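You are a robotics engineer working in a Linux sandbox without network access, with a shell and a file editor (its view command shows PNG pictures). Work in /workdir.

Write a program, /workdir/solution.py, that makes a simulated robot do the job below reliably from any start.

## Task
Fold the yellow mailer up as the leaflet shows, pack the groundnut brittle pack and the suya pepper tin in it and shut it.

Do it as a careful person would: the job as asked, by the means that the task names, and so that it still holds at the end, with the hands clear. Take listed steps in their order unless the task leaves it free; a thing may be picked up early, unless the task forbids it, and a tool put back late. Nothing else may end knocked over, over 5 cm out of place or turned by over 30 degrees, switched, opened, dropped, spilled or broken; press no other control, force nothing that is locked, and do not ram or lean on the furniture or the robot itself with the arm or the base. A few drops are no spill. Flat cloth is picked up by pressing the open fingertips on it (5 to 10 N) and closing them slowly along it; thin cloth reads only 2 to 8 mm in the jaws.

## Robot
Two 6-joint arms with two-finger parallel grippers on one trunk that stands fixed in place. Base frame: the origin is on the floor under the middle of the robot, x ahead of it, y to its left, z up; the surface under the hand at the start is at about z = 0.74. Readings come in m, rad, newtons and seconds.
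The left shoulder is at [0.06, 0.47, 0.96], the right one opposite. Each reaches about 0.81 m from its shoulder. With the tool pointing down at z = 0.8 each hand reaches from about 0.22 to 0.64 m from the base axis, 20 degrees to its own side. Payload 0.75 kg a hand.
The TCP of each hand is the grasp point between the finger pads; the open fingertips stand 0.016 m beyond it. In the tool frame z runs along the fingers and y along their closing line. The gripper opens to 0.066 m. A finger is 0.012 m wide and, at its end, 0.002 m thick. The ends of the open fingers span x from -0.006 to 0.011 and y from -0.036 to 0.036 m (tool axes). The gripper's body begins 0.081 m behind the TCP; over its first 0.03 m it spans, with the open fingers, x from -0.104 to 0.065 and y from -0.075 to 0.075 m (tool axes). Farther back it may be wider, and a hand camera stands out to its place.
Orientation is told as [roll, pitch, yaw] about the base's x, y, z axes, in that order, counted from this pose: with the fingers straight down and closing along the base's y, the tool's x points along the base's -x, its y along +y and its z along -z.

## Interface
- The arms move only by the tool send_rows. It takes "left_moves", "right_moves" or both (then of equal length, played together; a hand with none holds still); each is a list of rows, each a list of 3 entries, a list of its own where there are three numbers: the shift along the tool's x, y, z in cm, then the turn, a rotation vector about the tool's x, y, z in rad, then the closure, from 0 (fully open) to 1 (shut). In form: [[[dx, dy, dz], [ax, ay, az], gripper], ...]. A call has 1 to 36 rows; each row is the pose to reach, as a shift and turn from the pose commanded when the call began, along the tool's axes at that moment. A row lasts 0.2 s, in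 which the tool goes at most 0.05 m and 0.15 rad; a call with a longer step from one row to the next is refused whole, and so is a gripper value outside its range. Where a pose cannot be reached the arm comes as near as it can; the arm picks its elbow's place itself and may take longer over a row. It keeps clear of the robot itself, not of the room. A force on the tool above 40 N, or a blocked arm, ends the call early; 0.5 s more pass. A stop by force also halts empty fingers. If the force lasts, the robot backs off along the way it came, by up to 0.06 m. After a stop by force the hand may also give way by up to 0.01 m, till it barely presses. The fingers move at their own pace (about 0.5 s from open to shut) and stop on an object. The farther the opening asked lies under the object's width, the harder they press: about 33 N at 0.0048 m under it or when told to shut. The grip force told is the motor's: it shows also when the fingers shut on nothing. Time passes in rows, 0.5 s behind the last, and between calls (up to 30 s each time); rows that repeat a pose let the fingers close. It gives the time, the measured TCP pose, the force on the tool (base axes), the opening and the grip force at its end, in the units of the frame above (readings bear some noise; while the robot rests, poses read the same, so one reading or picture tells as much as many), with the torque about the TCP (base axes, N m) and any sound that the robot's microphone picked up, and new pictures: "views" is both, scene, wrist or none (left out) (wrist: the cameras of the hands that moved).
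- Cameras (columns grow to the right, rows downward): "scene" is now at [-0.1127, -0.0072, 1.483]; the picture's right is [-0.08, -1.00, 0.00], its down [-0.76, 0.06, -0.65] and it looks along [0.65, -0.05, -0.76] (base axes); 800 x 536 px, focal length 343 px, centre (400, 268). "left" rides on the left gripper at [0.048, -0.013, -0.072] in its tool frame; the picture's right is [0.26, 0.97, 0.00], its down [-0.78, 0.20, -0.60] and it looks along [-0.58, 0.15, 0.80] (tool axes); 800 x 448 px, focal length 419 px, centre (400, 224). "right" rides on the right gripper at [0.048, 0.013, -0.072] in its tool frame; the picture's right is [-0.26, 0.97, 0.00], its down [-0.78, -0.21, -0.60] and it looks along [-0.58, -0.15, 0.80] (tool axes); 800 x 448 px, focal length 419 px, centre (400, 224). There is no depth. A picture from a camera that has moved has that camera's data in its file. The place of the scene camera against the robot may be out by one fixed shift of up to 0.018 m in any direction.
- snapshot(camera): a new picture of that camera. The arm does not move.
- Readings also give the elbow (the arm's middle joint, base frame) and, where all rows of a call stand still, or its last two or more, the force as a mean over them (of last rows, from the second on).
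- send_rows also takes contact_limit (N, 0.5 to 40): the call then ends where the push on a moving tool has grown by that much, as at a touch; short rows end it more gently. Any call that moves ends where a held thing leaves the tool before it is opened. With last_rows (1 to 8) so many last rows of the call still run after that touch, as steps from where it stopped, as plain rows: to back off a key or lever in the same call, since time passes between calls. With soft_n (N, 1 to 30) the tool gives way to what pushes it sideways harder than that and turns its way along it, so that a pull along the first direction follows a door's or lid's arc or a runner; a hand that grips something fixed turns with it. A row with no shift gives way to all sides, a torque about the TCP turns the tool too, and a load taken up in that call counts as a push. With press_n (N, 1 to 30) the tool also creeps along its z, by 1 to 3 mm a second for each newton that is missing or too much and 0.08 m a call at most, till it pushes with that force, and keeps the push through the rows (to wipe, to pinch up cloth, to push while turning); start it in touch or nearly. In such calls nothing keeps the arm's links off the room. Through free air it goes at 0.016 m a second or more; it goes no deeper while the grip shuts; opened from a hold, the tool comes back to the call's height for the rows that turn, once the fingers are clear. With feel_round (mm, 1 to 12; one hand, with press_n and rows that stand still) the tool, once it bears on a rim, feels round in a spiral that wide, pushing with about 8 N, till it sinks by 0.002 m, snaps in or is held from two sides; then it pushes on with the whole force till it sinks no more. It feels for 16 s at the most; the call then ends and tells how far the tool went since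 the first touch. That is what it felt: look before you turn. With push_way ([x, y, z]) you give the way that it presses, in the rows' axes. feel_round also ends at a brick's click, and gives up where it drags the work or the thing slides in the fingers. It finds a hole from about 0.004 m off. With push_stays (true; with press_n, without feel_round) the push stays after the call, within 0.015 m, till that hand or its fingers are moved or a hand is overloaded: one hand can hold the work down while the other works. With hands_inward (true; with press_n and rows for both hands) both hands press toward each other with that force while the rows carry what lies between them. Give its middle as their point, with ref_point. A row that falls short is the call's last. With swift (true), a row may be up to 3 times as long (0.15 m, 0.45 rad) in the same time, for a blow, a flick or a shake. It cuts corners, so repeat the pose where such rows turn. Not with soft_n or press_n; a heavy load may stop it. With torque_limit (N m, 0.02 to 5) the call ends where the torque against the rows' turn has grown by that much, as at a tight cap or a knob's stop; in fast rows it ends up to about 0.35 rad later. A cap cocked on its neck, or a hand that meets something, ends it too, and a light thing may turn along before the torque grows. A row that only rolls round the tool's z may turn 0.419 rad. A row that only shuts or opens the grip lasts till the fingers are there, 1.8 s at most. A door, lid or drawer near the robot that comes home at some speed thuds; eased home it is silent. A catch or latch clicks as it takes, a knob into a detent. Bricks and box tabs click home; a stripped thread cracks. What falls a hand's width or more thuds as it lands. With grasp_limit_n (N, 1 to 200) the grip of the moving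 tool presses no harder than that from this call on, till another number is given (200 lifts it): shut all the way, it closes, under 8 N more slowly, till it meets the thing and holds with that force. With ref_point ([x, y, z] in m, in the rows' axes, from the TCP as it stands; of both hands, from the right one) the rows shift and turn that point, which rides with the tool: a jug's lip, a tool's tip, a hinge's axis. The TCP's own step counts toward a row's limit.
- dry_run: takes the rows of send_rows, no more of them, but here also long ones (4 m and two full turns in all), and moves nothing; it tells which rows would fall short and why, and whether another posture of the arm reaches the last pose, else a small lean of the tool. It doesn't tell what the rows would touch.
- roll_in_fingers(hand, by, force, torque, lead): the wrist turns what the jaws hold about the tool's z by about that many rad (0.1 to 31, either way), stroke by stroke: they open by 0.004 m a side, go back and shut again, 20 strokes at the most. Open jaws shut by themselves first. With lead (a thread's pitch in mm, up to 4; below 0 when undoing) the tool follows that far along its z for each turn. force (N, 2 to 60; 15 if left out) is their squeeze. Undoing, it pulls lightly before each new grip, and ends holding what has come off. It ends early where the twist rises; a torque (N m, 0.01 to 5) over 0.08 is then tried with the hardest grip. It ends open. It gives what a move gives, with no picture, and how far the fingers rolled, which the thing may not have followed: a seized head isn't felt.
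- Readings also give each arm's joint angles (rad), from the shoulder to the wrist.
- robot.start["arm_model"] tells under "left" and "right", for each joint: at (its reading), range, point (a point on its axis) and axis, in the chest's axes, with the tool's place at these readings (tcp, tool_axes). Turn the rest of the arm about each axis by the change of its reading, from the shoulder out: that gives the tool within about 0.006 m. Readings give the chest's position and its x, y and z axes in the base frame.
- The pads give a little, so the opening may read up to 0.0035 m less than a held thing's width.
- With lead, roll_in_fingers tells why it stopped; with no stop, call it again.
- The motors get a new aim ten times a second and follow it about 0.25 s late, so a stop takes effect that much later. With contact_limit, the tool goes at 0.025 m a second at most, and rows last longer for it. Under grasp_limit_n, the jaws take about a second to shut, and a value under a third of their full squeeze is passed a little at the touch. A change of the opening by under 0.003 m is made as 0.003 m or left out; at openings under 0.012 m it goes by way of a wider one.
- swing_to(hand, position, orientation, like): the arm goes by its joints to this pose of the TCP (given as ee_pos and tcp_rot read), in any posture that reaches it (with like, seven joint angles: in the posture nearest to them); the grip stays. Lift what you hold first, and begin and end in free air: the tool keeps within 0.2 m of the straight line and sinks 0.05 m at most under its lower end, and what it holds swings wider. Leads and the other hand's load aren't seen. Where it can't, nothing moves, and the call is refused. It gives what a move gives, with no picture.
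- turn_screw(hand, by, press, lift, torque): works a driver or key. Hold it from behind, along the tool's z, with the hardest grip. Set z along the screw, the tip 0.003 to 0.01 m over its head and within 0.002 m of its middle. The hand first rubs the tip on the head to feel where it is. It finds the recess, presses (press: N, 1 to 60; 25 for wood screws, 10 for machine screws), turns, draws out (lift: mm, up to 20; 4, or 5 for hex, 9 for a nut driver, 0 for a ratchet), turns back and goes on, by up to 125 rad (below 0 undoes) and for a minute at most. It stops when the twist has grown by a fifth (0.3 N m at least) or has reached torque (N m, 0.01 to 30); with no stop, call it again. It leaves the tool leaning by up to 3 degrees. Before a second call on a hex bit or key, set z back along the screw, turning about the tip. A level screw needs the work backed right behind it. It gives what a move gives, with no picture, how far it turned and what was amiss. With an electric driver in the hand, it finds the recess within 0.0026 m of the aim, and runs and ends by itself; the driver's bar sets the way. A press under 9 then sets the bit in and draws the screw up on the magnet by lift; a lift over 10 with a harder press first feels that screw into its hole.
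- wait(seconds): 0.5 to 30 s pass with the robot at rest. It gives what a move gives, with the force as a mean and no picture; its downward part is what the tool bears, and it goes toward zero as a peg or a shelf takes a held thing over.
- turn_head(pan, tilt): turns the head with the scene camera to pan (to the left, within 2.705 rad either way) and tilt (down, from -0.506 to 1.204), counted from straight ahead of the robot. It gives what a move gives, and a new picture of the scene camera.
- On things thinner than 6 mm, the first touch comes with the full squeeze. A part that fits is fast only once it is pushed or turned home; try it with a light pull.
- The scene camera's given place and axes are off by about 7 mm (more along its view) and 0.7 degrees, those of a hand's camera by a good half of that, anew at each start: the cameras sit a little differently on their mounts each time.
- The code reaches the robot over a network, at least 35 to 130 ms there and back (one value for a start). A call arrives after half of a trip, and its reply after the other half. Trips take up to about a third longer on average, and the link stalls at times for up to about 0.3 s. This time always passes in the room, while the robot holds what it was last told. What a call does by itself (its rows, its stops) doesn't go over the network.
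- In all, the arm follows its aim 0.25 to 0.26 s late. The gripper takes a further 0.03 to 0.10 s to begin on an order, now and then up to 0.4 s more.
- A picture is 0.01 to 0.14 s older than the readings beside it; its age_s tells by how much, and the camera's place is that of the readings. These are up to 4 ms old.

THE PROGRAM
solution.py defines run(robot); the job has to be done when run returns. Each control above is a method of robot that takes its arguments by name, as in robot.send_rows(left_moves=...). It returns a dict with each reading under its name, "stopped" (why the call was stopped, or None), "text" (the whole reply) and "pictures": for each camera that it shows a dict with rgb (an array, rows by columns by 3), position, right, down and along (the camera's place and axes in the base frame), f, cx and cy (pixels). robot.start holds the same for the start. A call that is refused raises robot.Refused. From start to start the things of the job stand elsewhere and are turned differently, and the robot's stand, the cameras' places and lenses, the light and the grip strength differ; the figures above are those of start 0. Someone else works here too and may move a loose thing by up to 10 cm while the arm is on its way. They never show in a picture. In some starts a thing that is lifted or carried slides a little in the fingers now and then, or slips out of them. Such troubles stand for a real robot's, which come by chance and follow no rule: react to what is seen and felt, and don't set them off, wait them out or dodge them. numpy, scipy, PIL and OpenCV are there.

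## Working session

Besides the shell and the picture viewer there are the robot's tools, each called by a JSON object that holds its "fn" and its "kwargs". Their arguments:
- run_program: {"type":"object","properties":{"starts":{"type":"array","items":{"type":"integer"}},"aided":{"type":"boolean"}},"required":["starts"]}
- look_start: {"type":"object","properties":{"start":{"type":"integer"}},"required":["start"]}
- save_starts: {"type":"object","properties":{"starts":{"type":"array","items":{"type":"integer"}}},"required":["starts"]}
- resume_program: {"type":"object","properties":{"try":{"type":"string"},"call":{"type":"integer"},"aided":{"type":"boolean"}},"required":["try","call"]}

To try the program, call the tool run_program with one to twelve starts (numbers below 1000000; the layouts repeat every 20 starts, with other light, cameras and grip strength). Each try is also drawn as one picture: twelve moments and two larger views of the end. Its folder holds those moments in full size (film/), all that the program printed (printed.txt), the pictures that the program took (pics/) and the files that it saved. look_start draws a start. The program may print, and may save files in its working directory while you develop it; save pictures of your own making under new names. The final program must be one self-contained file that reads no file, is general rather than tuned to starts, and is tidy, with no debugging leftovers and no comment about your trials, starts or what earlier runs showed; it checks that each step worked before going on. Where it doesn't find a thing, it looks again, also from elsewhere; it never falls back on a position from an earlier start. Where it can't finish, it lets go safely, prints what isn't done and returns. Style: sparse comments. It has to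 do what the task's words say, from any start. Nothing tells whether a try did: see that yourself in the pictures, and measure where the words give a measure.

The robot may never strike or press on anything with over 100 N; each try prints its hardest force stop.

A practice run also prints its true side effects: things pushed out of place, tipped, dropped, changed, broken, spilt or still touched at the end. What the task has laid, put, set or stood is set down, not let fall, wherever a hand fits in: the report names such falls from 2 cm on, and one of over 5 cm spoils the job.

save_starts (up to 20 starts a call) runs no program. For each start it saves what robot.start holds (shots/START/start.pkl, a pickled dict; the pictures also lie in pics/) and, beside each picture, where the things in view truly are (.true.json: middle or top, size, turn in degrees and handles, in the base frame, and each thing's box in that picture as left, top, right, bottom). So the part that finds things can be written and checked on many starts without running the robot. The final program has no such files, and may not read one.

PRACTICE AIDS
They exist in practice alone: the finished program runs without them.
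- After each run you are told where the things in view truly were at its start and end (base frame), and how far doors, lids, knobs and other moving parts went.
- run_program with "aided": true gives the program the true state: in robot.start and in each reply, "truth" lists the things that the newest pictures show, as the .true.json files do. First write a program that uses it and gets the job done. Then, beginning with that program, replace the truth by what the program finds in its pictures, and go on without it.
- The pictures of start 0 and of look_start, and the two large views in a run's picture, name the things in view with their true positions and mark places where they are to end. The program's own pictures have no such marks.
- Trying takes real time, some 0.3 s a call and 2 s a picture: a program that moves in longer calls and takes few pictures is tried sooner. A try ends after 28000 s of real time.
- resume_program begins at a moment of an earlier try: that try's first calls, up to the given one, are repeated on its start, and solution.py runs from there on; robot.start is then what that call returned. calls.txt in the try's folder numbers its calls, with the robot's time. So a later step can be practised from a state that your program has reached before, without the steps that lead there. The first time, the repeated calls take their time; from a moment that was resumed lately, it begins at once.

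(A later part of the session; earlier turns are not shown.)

{"fn": "resume_program", "kwargs": {"try": "runs/031_start12", "call": 109, "aided": true}}

```text
start 12: the program ran to its end; ended at 381 s after 40 calls; force stops 0; side effects: none; picture: runs/032_start12/film.png
truly, at the start (base frame, m): yellow mailer middle [0.306, 0.016, 0.741], turned -81.0 degrees; groundnut brittle pack middle [0.485, -0.273, 0.749], turned -5.0 degrees; yellow mailer inside top [0.309, 0.016, 0.743], turned -81.0 degrees; suya pepper tin middle [0.513, 0.244, 0.749], turned 33.0 degrees; yellow mailer left back ear middle [0.375, 0.15, 0.741], turned to 0.0 degrees (shut 90.0, open 0.0); yellow mailer left lid wing middle [0.467, 0.155, 0.741], turned to 0.0 degrees (shut 90.0, open 0.0); yellow mailer right outer wall middle [0.327, -0.113, 0.741], turned to -0.0 degrees (shut 90.0, open 0.0); yellow mailer left outer wall middle [0.284, 0.145, 0.741], turned to -0.0 degrees (shut 90.0, open 0.0); yellow mailer right wall top middle [0.333, -0.149, 0.741], turned to 0.0 degrees (shut 90.0, open 0.0); yellow mailer back wall middle [0.396, 0.031, 0.741], turned to -0.0 degrees (shut 90.0, open 0.0); yellow mailer left wall top middle [0.278, 0.18, 0.741], turned to 0.0 degrees (shut 90.0, open 0.0); yellow mailer right inner wall middle [0.339, -0.184, 0.741], turned to 0.0 degrees (shut 90.0, open 0.0); yellow mailer right back ear middle [0.414, -0.089, 0.741], turned to 0.0 degrees (shut 90.0, open 0.0); yellow mailer lid middle [0.485, 0.045, 0.741], turned to -0.0 degrees (shut 90.0, open 0.0); yellow mailer left inner wall middle [0.273, 0.215, 0.741], turned to 0.0 degrees (shut 90.0, open 0.0); yellow mailer right front ear middle [0.236, -0.119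, 0.741], turned to -0.0 degrees (shut 90.0, open 0.0)
truly, at the end (base frame, m): yellow mailer middle [0.359, -0.006, 0.741], turned -93.0 degrees; groundnut brittle pack middle [0.507, -0.216, 0.749], turned -8.0 degrees; yellow mailer inside top [0.363, -0.006, 0.743], turned -93.0 degrees; suya pepper tin middle [0.513, 0.244, 0.749], turned 33.0 degrees; yellow mailer right inner wall middle [0.349, -0.208, 0.742], turned to 0.2 degrees (shut 90.0, open 0.0); yellow mailer right wall top middle [0.351, -0.172, 0.742], turned to -0.0 degrees (shut 90.0, open 0.0); yellow mailer left inner wall middle [0.368, 0.196, 0.742], turned to 0.0 degrees (shut 90.0, open 0.0); yellow mailer right lid wing middle [0.453, -0.121, 0.858], turned to 0.1 degrees (shut 90.0, open 0.0); yellow mailer right front ear middle [0.308, -0.112, 0.778], turned to 59.7 degrees (shut 90.0, open 0.0); yellow mailer left wall top middle [0.366, 0.161, 0.742], turned to 0.5 degrees (shut 90.0, open 0.0); yellow mailer right outer wall middle [0.353, -0.137, 0.742], turned to 0.3 degrees (shut 90.0, open 0.0); yellow mailer right back ear middle [0.401, -0.114, 0.779], turned to 64.6 degrees (shut 90.0, open 0.0); yellow mailer left lid wing middle [0.463, 0.101, 0.858], turned to 1.2 degrees (shut 90.0, open 0.0); yellow mailer left front ear middle [0.319, 0.1, 0.778], turned to 69.2 degrees (shut 90.0, open 0.0); yellow mailer left outer wall middle [0.365, 0.125, 0.742], turned to 0.2 degrees (shut 90.0, open 0.0); yellow mailer left back ear middle [0.411, 0.099, 0.779], turned to 63.5 degrees (shut 90.0, open 0.0)
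truly, parts that move: yellow mailer left back ear turns from 90 (shut) to 0 (open) degrees: 0 at the start, -3.8 to 126.3 on the way, 63.5 at the end; yellow mailer left lid wing turns from 90 (shut) to 0 (open) degrees: 0 at the start, 0 to 1.3 on the way, 1.2 at the end; yellow mailer right outer wall turns from 90 (shut) to 0 (open) degrees: -0 at the start, -0 to 12.4 on the way, 0.3 at the end; yellow mailer left outer wall turns from 90 (shut) to 0 (open) degrees: -0 at the start, -0 to 0.7 on the way, 0.2 at the end; yellow mailer right wall top turns from 90 (shut) to 0 (open) degrees: 0 at the start, -0.7 to 11.6 on the way, -0 at the end; yellow mailer back wall turns from 90 (shut) to 0 (open) degrees: -0 at the start, -0 to 137.2 on the way, 70.3 at the end; yellow mailer left wall top turns from 90 (shut) to 0 (open) degrees: 0 at the start, 0 to 0.5 on the way, 0.5 at the end; yellow mailer right inner wall turns from 90 (shut) to 0 (open) degrees: 0 at the start, -0.6 to 11 on the way, 0.2 at the end
```

```bash
cd /workdir && ./lg | sed 's/ l[fb]e=6.//g' | grep -v 'snap $'
```

```text
110 over |L p(-25 -5 12) e(0 -0 0) F(2 2 3) w0   # M(362 -8 742)y-91 t0 F=75 B=70 rfe=67 rbe=65 
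111 pin |L p(-26 -6 3) e(-1 -1 -2) F(-3 -1 20) w0   # M(362 -8 741)y-91 t0 F=75 B=70 rfe=67 rbe=65 
113 pre |R p(240 -2 7) e(0 -2 -1) F(-1 1 2) w65   
114 in |R p(231 -1 -0) e(-1 -1 -0) F(9 -6 5) w65   
115 lift |R p(221 -1 47) e(-4 -1 1) F(3 -0 -6) w65   # M(362 -8 741)y-91 t0 F=75 B=70 rfe=67 rbe=65 ro=12 rt=10 ri=9 
116 ease |R p(242 -1 35) e(-0 -1 -0) F(-1 1 2) w65   # M(362 -8 741)y-91 t0 F=75 B=70 rfe=67 rbe=65 
118 pre |R p(240 -2 8) e(0 -2 0) F(-2 1 2) w65   
119 in |R p(232 -2 -0) e(-1 -2 -0) F(8 -4 9) w66   # M(362 -7 741)y-91 t0 F=75 B=70 rfe=67 rbe=65 
120 lift |R p(222 -2 46) e(-3 -2 -0) F(4 -0 -4) w65   # M(362 -7 741)y-91 t0 F=75 B=70 rfe=67 rbe=65 ro=9 rt=12 ri=11 
121 ease |R p(242 -1 35) e(-0 -1 -0) F(-1 2 3) w65   # M(362 -7 741)y-91 t0 F=75 B=70 rfe=67 rbe=65 
123 pre |R p(240 -1 8) e(0 -1 -0) F(0 0 3) w65   
124 in |R p(231 -1 0) e(-1 -1 0) F(7 -3 3) w65   
125 lift |R p(222 -2 45) e(-3 -2 -1) F(3 -1 -4) w65   # M(362 -7 741)y-91 t0 F=75 B=70 rfe=67 rbe=65 ro=11 rt=10 ri=9 
126 ease |R p(243 -1 35) e(0 -1 -0) F(0 1 2) w65   # M(362 -7 741)y-91 t0 F=75 B=70 rfe=67 rbe=65 
128 pre |R p(241 -1 7) e(1 -1 -1) F(-1 1 2) w65   
129 in |R p(234 0 -0) e(2 0 -0) F(10 -3 12) w66   
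130 lift |R p(215 -3 48) e(-10 -3 2) F(0 -0 -4) w65   
131 ease |R p(241 -1 36) e(-1 -1 1) F(-3 2 3) w65   
133 tilt |R p(245 -1 5) e(1 -1 -0) F(1 -3 3) w65   
134 under |R p(209 -2 25) e(-1 -2 1) F(-0 4 -5) w65   
135 raise |R p(102 -1 112) e(-2 -1 1) F(4 -5 2) w65   
136 down |R p(241 0 82) e(-1 0 -1) F(-2 5 -5) w65   
== checkpoint flap call 136 t 355.4
137 r0 |R p(284 -9 22) e(-1 -3 -0) F(-1 2 3) w65   
138 r1 |R p(140 -8 61) e(-3 -2 0) F(3 -2 -0) w65   
139 r3 |R p(101 -11 48) e(-5 -5 0) F(4 -4 3) w65   
140 r4 |R p(102 -9 46) e(-1 -3 -2) F(5 -4 2) w65   # M(362 -7 741)y-91 t0 F=73 B=70 rfe=67 rbe=65 
141 unpin |L p(-335 -42 191) e(1 0 1) F(3 6 0) w0   
142 r5 |R p(102 -9 36) e(-0 -3 -2) F(5 -3 2) w57   # M(359 -6 741)y-92 t0 F=73 B=70 rfe=64 rbe=65 
143 r6 |R p(101 -5 26) e(-0 1 -2) F(6 -2 3) w35   # M(359 -6 741)y-93 t0 F=73 B=70 rfe=62 rbe=65 
144 r7 |R p(99 -6 26) e(-1 0 1) F(5 -2 2) w17   # M(359 -6 741)y-93 t0 F=73 B=70 rfe=60 rbe=65 
145 r8 |R p(94 -5 26) e(-1 1 1) F(5 -3 2) w0   
146 open |R p(109 -6 26) e(-1 0 1) F(4 -2 2) w39   
147 up |R p(115 -30 101) e(-0 1 1) F(-6 4 -3) w39   
148 move |L p(-336 -44 191) e(0 -2 1) F(1 4 0) w66 |R p(322 -28 191) e(-1 2 1) F(-4 5 -1) w66   
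== checkpoint roll call 149 t 380.6
```

```bash
cd /workdir && ls && ls runs | tail -5
```

```text
K.pkl
build.py
cal2.py
core1.py
e1.py
e2.py
e3.py
e4.py
exp.py
fing.py
kin.py
lg
lib.py
m1.png
m2.png
mock.py
mont.py
o1.py
old
opt.py
p1.py
pics
rect.py
runs
sh.py
shots
solution.py
src
start0
stiff.py
stiff2.py
t1.py
t2.py
tcal.py
tfit.py
tmpl.pkl
tref.py
028_start12
029_start12
030_start12
031_start12
032_start12
```

```bash
cd /workdir && cat src/a_core.py && cat src/dbg.py
```

```text
"""Folds the mailer, packs the tin and the pack, and shuts it. Lengths are in mm, angles in degrees unless said."""
import cv2
import numpy as np
from scipy.ndimage import map_coordinates
from scipy.optimize import least_squares
from scipy.spatial.transform import Rotation

TABLE = 740.0
CARD = 3.0
JOINTS = [0, 1, 3, 4, 5, 6]
DOWN = np.diag([-1.0, 1.0, -1.0])
X, Y, Z = np.eye(3)


class Failed(Exception):
    pass


def vec(*a):
    return np.array(a, float)


def unit(v):
    return np.asarray(v, float) / np.linalg.norm(v)


def rotm(v):
    return cv2.Rodrigues(np.asarray(v, float))[0]


def rotv(R):
    return Rotation.from_matrix(R).as_rotvec()


def turn(axis, degrees):
    return rotm(np.radians(degrees) * unit(axis))


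def sin(degrees):
    return np.sin(np.radians(degrees))


def cos(degrees):
    return np.cos(np.radians(degrees))


def nearest_rotation(M):
    u, _, v = np.linalg.svd(np.array(M, float))
    return u @ v


def axes(z, y):
    """Tool orientation with the fingers along z and their closing line as near to y as that allows."""
    z = unit(z)
    y = unit(y - z * np.dot(y, z))
    return np.column_stack([np.cross(y, z), y, z])


# ---------------------------------------------------------------- arms

TIP = vec(3, 0, 16)
OPEN_WIDTH = 66.0


class Arm:
    """One arm: its kinematics, its calibration and what it was last told."""

    def __init__(self, name, start):
        model = start["arm_model"][name]
        chest = vec(0, 0, start["chest position"][2]) * 1000
        self.name = name
        self.side = 1 if name == "left" else -1
        self.at = vec(*model["at"])[JOINTS]
        self.limits = np.array(model["range"])[JOINTS]
        self.points = np.array(model["point"])[JOINTS] * 1000 + chest
        self.axes = np.array([unit(a) for a in np.array(model["axis"])[JOINTS]])
        self.tool = vec(*model["tcp"]) * 1000 + chest, nearest_rotation(np.array(model["tool_axes"]).T)
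        self.offset = np.zeros(6)
        self.finger = 0
        self.grip = 0.0
        self.lean = np.zeros(6)
        self.read(start)
        self.told, self.q, self.load = self.reading, self.joints, np.zeros(3)
        cam = start["pictures"][name]
        p, R = self.told
        self.mount = (nearest_rotation([cam["right"], cam["down"], cam["along"]]) @ R,
                      R.T @ (vec(*cam["position"]) * 1000 - p))

    def read(self, reply):
        self.joints = vec(*reply[self.name + "_joint angles"])[JOINTS]
        self.reading = (vec(*reply[self.name + "_ee_pos"]) * 1000,
                        Rotation.from_euler("xyz", reply[self.name + "_tcp_rot"]).as_matrix() @ DOWN)
        self.width = reply[self.name + "_gripper_width"] * 1000

    def give_way(self):
        """After a stop the robot holds the pose that it has got to."""
        self.q, self.lean = self.joints + self.offset, np.zeros(6)
        self.told = self.order(self.q, np.zeros(3))

    def chain(self, q):
        R, t, points, spins = np.eye(3), np.zeros(3), [], []
        for axis, point, angle in zip(self.axes, self.points, q - self.at):
            points.append(R @ point + t)
            spins.append(R @ axis)
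            Q = rotm(axis * angle)
            R, t = R @ Q, R @ (point - Q @ point) + t
        return R @ self.tool[0] + t, R @ self.tool[1], np.array(points), np.array(spins)

    def solve(self, p, R, q):
        q = np.array(q, float)
        for _ in range(40):
            p1, R1, points, spins = self.chain(q)
            miss = np.r_[p - p1, 200 * rotv(R @ R1.T)]
            if np.abs(miss).max() < 0.02:
                break
            J = np.r_[np.cross(spins, p1 - points).T, 200 * spins.T]
            step = np.linalg.solve(J.T @ J + np.eye(6), J.T @ miss)
            q += step * min(1, 0.4 / np.abs(step).max())
        return q

    def tip(self, grip=None):
        """The working point in the tool's frame: the tip of one finger, or the middle between both."""
        return TIP + self.finger * (1 - (self.grip if grip is None else grip)) * OPEN_WIDTH / 2 * Y

    def pose(self, q=None):
        """Where the working point and the tool are at these true joint angles (as measured, if left out)."""
        p, R = self.chain(self.joints + self.offset if q is None else q)[:2]
        return p + R @ self.tip(), R

    @property
    def aim(self):
        return self.pose(self.q)

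    def camera(self, joints):
        p, R = self.chain(joints + self.offset)[:2]
        return self.mount[0] @ R.T, p + R @ self.mount[1]

    def order(self, q, load):
        """The pose to command so that the soft joints come to q and press with the given force."""
        p, R, points, spins = self.chain(q)
        lever = lambda j, c: np.cross(spins[j], c - points[j])[2] / 1000
        play = vec(.002, .003 + .025 * abs(lever(1, points[4])), .008, .003, .0035, .003)
        sag = -vec(0, .042 * lever(1, points[4]), .033 * lever(2, points[4]), .05 * lever(3, p), .012 * lever(4, p), 0)
        self.lean = np.clip(self.lean + (q - self.q) / (0.25 * play), -1, 1)
        self.q, self.load = q, load
        torque = np.cross(spins, p + R @ TIP - points) @ load / 1000
        return self.chain(q - self.offset + play * self.lean - sag + torque / STIFFNESS)[:2]


STIFFNESS = vec(80, 280, 350, 55, 80, 14)


class To:
    """A waypoint; what is left out stays as it was."""

    def __init__(self, p=None, R=None, grip=None, load=None):
        self.values = p, R, grip, load


class Rig:
    """Both arms and the calls that move them."""

    def __init__(self, robot):
        self.robot = robot
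        self.left, self.right = self.arms = Arm("left", robot.start), Arm("right", robot.start)
        self.reply = robot.start

    def take(self, reply):
        self.reply = reply
        for arm in self.arms:
            arm.read(reply)
        return reply

    def swing(self, arm, p, R):
        q = arm.solve(p - R @ arm.tip(), R, arm.q)
        told = arm.chain(q - arm.offset)[:2]
        self.take(self.robot.swing_to(hand=arm.name, position=(told[0] / 1000).tolist(),
                                      orientation=Rotation.from_matrix(told[1] @ DOWN).as_euler("xyz").tolist()))
        arm.told, arm.q, arm.lean = told, q, np.zeros(6)
        LOG.note(self, "swing", [arm])  #DBG

    def move(self, paths, step=25.0, swivel=6.5, rest=0, views="none", **options):
        """Leads the arms together through their waypoints. Tells whether they got through without a stop."""
        rows = {arm: [] for arm in paths}
        now = {arm: (*arm.aim, arm.grip, arm.load) for arm in paths}
        for i in range(max(map(len, paths.values()))):
            goal = {arm: tuple(old if new is None else new for old, new in zip(now[arm], path[i].values))
                    if i < len(path) else now[arm] for arm, path in paths.items()}
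            spin = {arm: rotv(goal[arm][1] @ now[arm][1].T) for arm in paths}
            count = 1
            for arm in paths:
                angle = np.linalg.norm(spin[arm])
                way = np.linalg.norm(goal[arm][0] - now[arm][0]) + angle * np.linalg.norm(arm.tip())
                way += abs(goal[arm][2] - now[arm][2]) * 25
                way += np.linalg.norm(goal[arm][3] - now[arm][3]) * 2
                count = max(count, int(np.ceil(max(way / step, np.degrees(angle) / swivel) - 1e-3)))
            for arm in paths:
                for f in np.arange(1, count + 1) / count:
                    p, grip, load = (now[arm][k] + f * (goal[arm][k] - now[arm][k]) for k in (0, 2, 3))
                    R = rotm(spin[arm] * f) @ now[arm][1]
                    q = arm.solve(p - R @ arm.tip(grip), R, arm.q)
                    LOG.reach(arm, q, p - R @ arm.tip(grip), R, grip)  #DBG
                    rows[arm].append((*arm.order(q, load), float(np.clip(grip, 0, 1))))
            now = goal
        total = 0
        for arm in paths:
            rows[arm] += rows[arm][-1:] * rest
            total = len(rows[arm])
        for first in range(0, total, 36):
            moves = {}
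            for arm in paths:
                p0, R0 = arm.told
                moves[arm.name + "_moves"] = [[(R0.T @ (p - p0) / 10).tolist(), rotv(R0.T @ R).tolist(), grip]
                                              for p, R, grip in rows[arm][first:first + 36]]
                *arm.told, arm.grip = rows[arm][first:first + 36][-1]
            if first + 36 >= total and views != "none":
                options["views"] = views
            self.take(self.robot.send_rows(**moves, **options))
            if self.reply["stopped"]:
                for arm in self.arms:
                    arm.give_way()
                LOG.note(self, "move", list(paths))  #DBG
                return False
            LOG.note(self, "move", list(paths))  #DBG
            short = [arm for arm in paths if arm.name + " hand out of reach" in self.reply["text"]]
            if short:
                for arm in short:
                    arm.give_way()
                return False
        return True

    def go(self, arm, *waypoints, **options):
        return self.move({arm: waypoints}, **options)


import pickle, base64
SHORT={'front wall':'F','back wall':'B','lid':'lid','tuck flap':'tuck','left front ear':'lfe','right front ear':'rfe','left back ear':'lbe','right back ear':'rbe','left outer wall':'lo','left wall top':'lt','left inner wall':'li','right outer wall':'ro','right wall top':'rt','right inner wall':'ri','left lid wing':'lw','right lid wing':'rw'}
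class Log:
    def __init__(s): s.f=None; s.place=None; s.n=0; s.tag=''; s.T={}; s.last=''; s.warn=set(); s.A=None; s.H={}; s.gap={}; s.lim=8
    def __call__(s,*a):
        if s.f is None: s.f=open('log.txt','w')
        print(*a,file=s.f); s.f.flush()
    def truth(s,r):
        for t in r.get('truth',[]) or []: s.T[t['name']]=t
        T=s.T; o=''
        if 'yellow mailer' in T:
            m=T['yellow mailer']; o+='M(%d %d %d)y%d t%d '%(*[round(v*1000) for v in m['centre']],m['yaw'],m['tilt'])
        for k,v in SHORT.items():
            if 'yellow mailer '+k in T and abs(T["yellow mailer "+k]["now"])>1.5: o+='%s=%.0f '%(v,T['yellow mailer '+k]['now'])
        if o==s.last: return ''
        s.last=o; return '# '+o
    def angles(s): return s.A if s.A is not None else {k[14:]:v['now'] for k,v in s.T.items() if 'now' in v}
    def clear(s,arm,p,R,grip):
        H={k:s.place.local(v@R.T+p) for k,v in hand_points(arm.side,grip).items()}; s.H[arm.name]=H
        for k,v in gaps(H,s.angles()).items(): s.gap[arm.name[0]+':'+k]=min(v,s.gap.get(arm.name[0]+':'+k,99))
        if len(s.H)==2:
            from scipy.spatial import cKDTree
            a,b=[np.vstack(list(h.values()))[::3] for h in s.H.values()]; s.gap['hands']=min(s.gap.get('hands',99),cKDTree(a).query(b,distance_upper_bound=60)[0].min()-15)
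    def reach(s,arm,q,p,R,grip=1.):
        s.grip=grip
        e=np.linalg.norm(arm.chain(q)[0]-p)
        if e>1 or (q<arm.limits[:,0]+.03).any() or (q>arm.limits[:,1]-.05).any() or q[2]<0.3: s.warn.add('REACH %s %.0f %s'%(arm.name,e,np.round(q,1)))
        P=GB@R.T+p
        d=np.hypot(np.maximum(P[:,0]-172,0),np.maximum(P[:,2]-833,0)).min()
        if d<14: s.warn.add('DECK %s %.0f'%(arm.name,d))
        if s.place is not None: s.clear(arm,p,R,s.grip)
        if P[:,2].min()<746: s.warn.add('TABLE %s %.0f'%(arm.name,P[:,2].min()-740))
    def note(s,rig,tag,arms):
        s.n+=1; r=rig.reply; f=lambda v:' '.join('%.0f'%x for x in v)
        t='%d %s '%(s.n,s.tag or tag); s.tag=''
        B=s.place.R if s.place else np.eye(3); c=s.place.origin if s.place else 0
        for a in arms:
            p=a.pose()[0]; t+='|%s p(%s) e(%s) F(%s) w%.0f '%(a.name[0].upper(),f((p-c)@B),f((p-a.aim[0])@B),f(vec(*r[a.name+'_wrist_force'])@B),a.width)
        if r.get('stopped'): t+='STOP '+str(r['stopped'])[:200]
        ex=[l for l in r['text'].split('\n') if not l.startswith(('left_','right_','clock','chest','head','left joints','right joints','stop'))]
        t+=' '.join('%s=%.0f'%(k,v) for k,v in s.gap.items() if v<(2 if 'fing' in k else s.lim)); s.gap={}
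        if s.warn: t+=' '+' '.join({w[:4]:w for w in sorted(s.warn,reverse=True)}.values()); s.warn=set()
        s(t,' '.join(ex)[:200],s.truth(r))
    def true_place(s):
        m=s.T['yellow mailer']; return Place(m['centre'][0]*1000,m['centre'][1]*1000,m['yaw'])
LOG=Log()
GB=np.array([(x,y,z) for xs,ys,zs in (((-24,24),(-75,75),(-81,-112)),((41,63),(-25,25),(-69,-91)),((-104,-60),(-25,25),(-105,-160))) for x in xs for y in ys for z in zs],float)
np.set_printoptions(precision=2,suppress=True,linewidth=200)


class Counted:
    def __init__(s,robot,n=0): s._r=robot; s.n=n; s.start=robot.start; s.Refused=robot.Refused
    def __getattr__(s,k):
        f=getattr(s._r,k)
        def g(**kw):
            r=f(**kw); s.n+=1; LOG.n=s.n-1; return r
        return g
def checkpoint(job,name):
    st={k:v for k,v in job.__dict__.items() if k not in('robot','reply')}
    pickle.dump((job.robot.n,st,LOG.T),open('state_%s.pkl'%name,'wb')); LOG('== checkpoint',name,'call',job.robot.n,'t',job.reply['clock'])
def restore(cls,robot,blob):
    n,st,T=pickle.loads(base64.b64decode(blob)); job=cls.__new__(cls); job.__dict__.update(st); job.robot=Counted(robot,n); job.reply=robot.start; LOG.T=T; LOG.place=job.box
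    return job
import sys,types
def _reg():
    m=types.ModuleType('sol'); sys.modules['sol']=m
    for k,v in list(globals().items()):
        if isinstance(v,type) and k in ('Arm','Place','View','Job','Rig','Mailer','Good'): v.__module__='sol'; setattr(m,k,v)



def _box(x,y,z,st=9):
    g=[np.linspace(a,b,max(2,int(abs(b-a)/st)+1)) for a,b in (x,y,z)]
    P=np.stack(np.meshgrid(*g),-1).reshape(-1,3)
    return P[sum((P[:,i]==g[i][0])|(P[:,i]==g[i][-1]) for i in range(3))>0]
_HP={}
def hand_points(side,grip):
    k=(side,round(grip,1))
    if k not in _HP:
        F=[]
        for z in np.arange(6,-81,-6.):
            f=min(1,(16-z)/65); P=_box((-2-22*f,8+18*f),(6*f,2.2+26*f),(z,z),6)+[0,33*(1-k[1]),0]; F+=[P,P*[1,-1,1]]
        _HP[k]={'fing':np.vstack(F),'rail':_box((-24,24),(-75,75),(-112,-81)),'cam':_box((24,63),(-14*side-11,-14*side+11),(-91,-69)),
                'hous':np.r_[_box((-104,-60),(-25,25),(-160,-105)),_box((-60,-24),(-15,15),(-150,-115))],'wrist':_box((-28,28),(-30,30),(-215,-112),14)}
    return _HP[k]
_SD={}
def gaps(H,angles):
    if not _SD:
        for n,pn in PANELS.items():
            m=np.zeros((700,700),np.uint8); cv2.fillPoly(m,[np.int32(np.round(np.array(pn[3])+[350,250]))],1); _SD[n]=cv2.distanceTransform(1-m,cv2.DIST_L2,5)
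    out={}
    for n,(R,t) in fold(angles).items():
        for k,P in H.items():
            Q=(P-t)@R; ij=np.clip(np.int32(Q[:,:2]+[350.5,250.5]),0,699)
            d=np.hypot(_SD[n][ij[:,1],ij[:,0]],np.maximum(abs(Q[:,2]-1.5)-1.5,0)).min()
            if k!='fing' or d<2 and LOG.A is not None: out[k+'/'+SHORT.get(n,n)]=d
    return out
```

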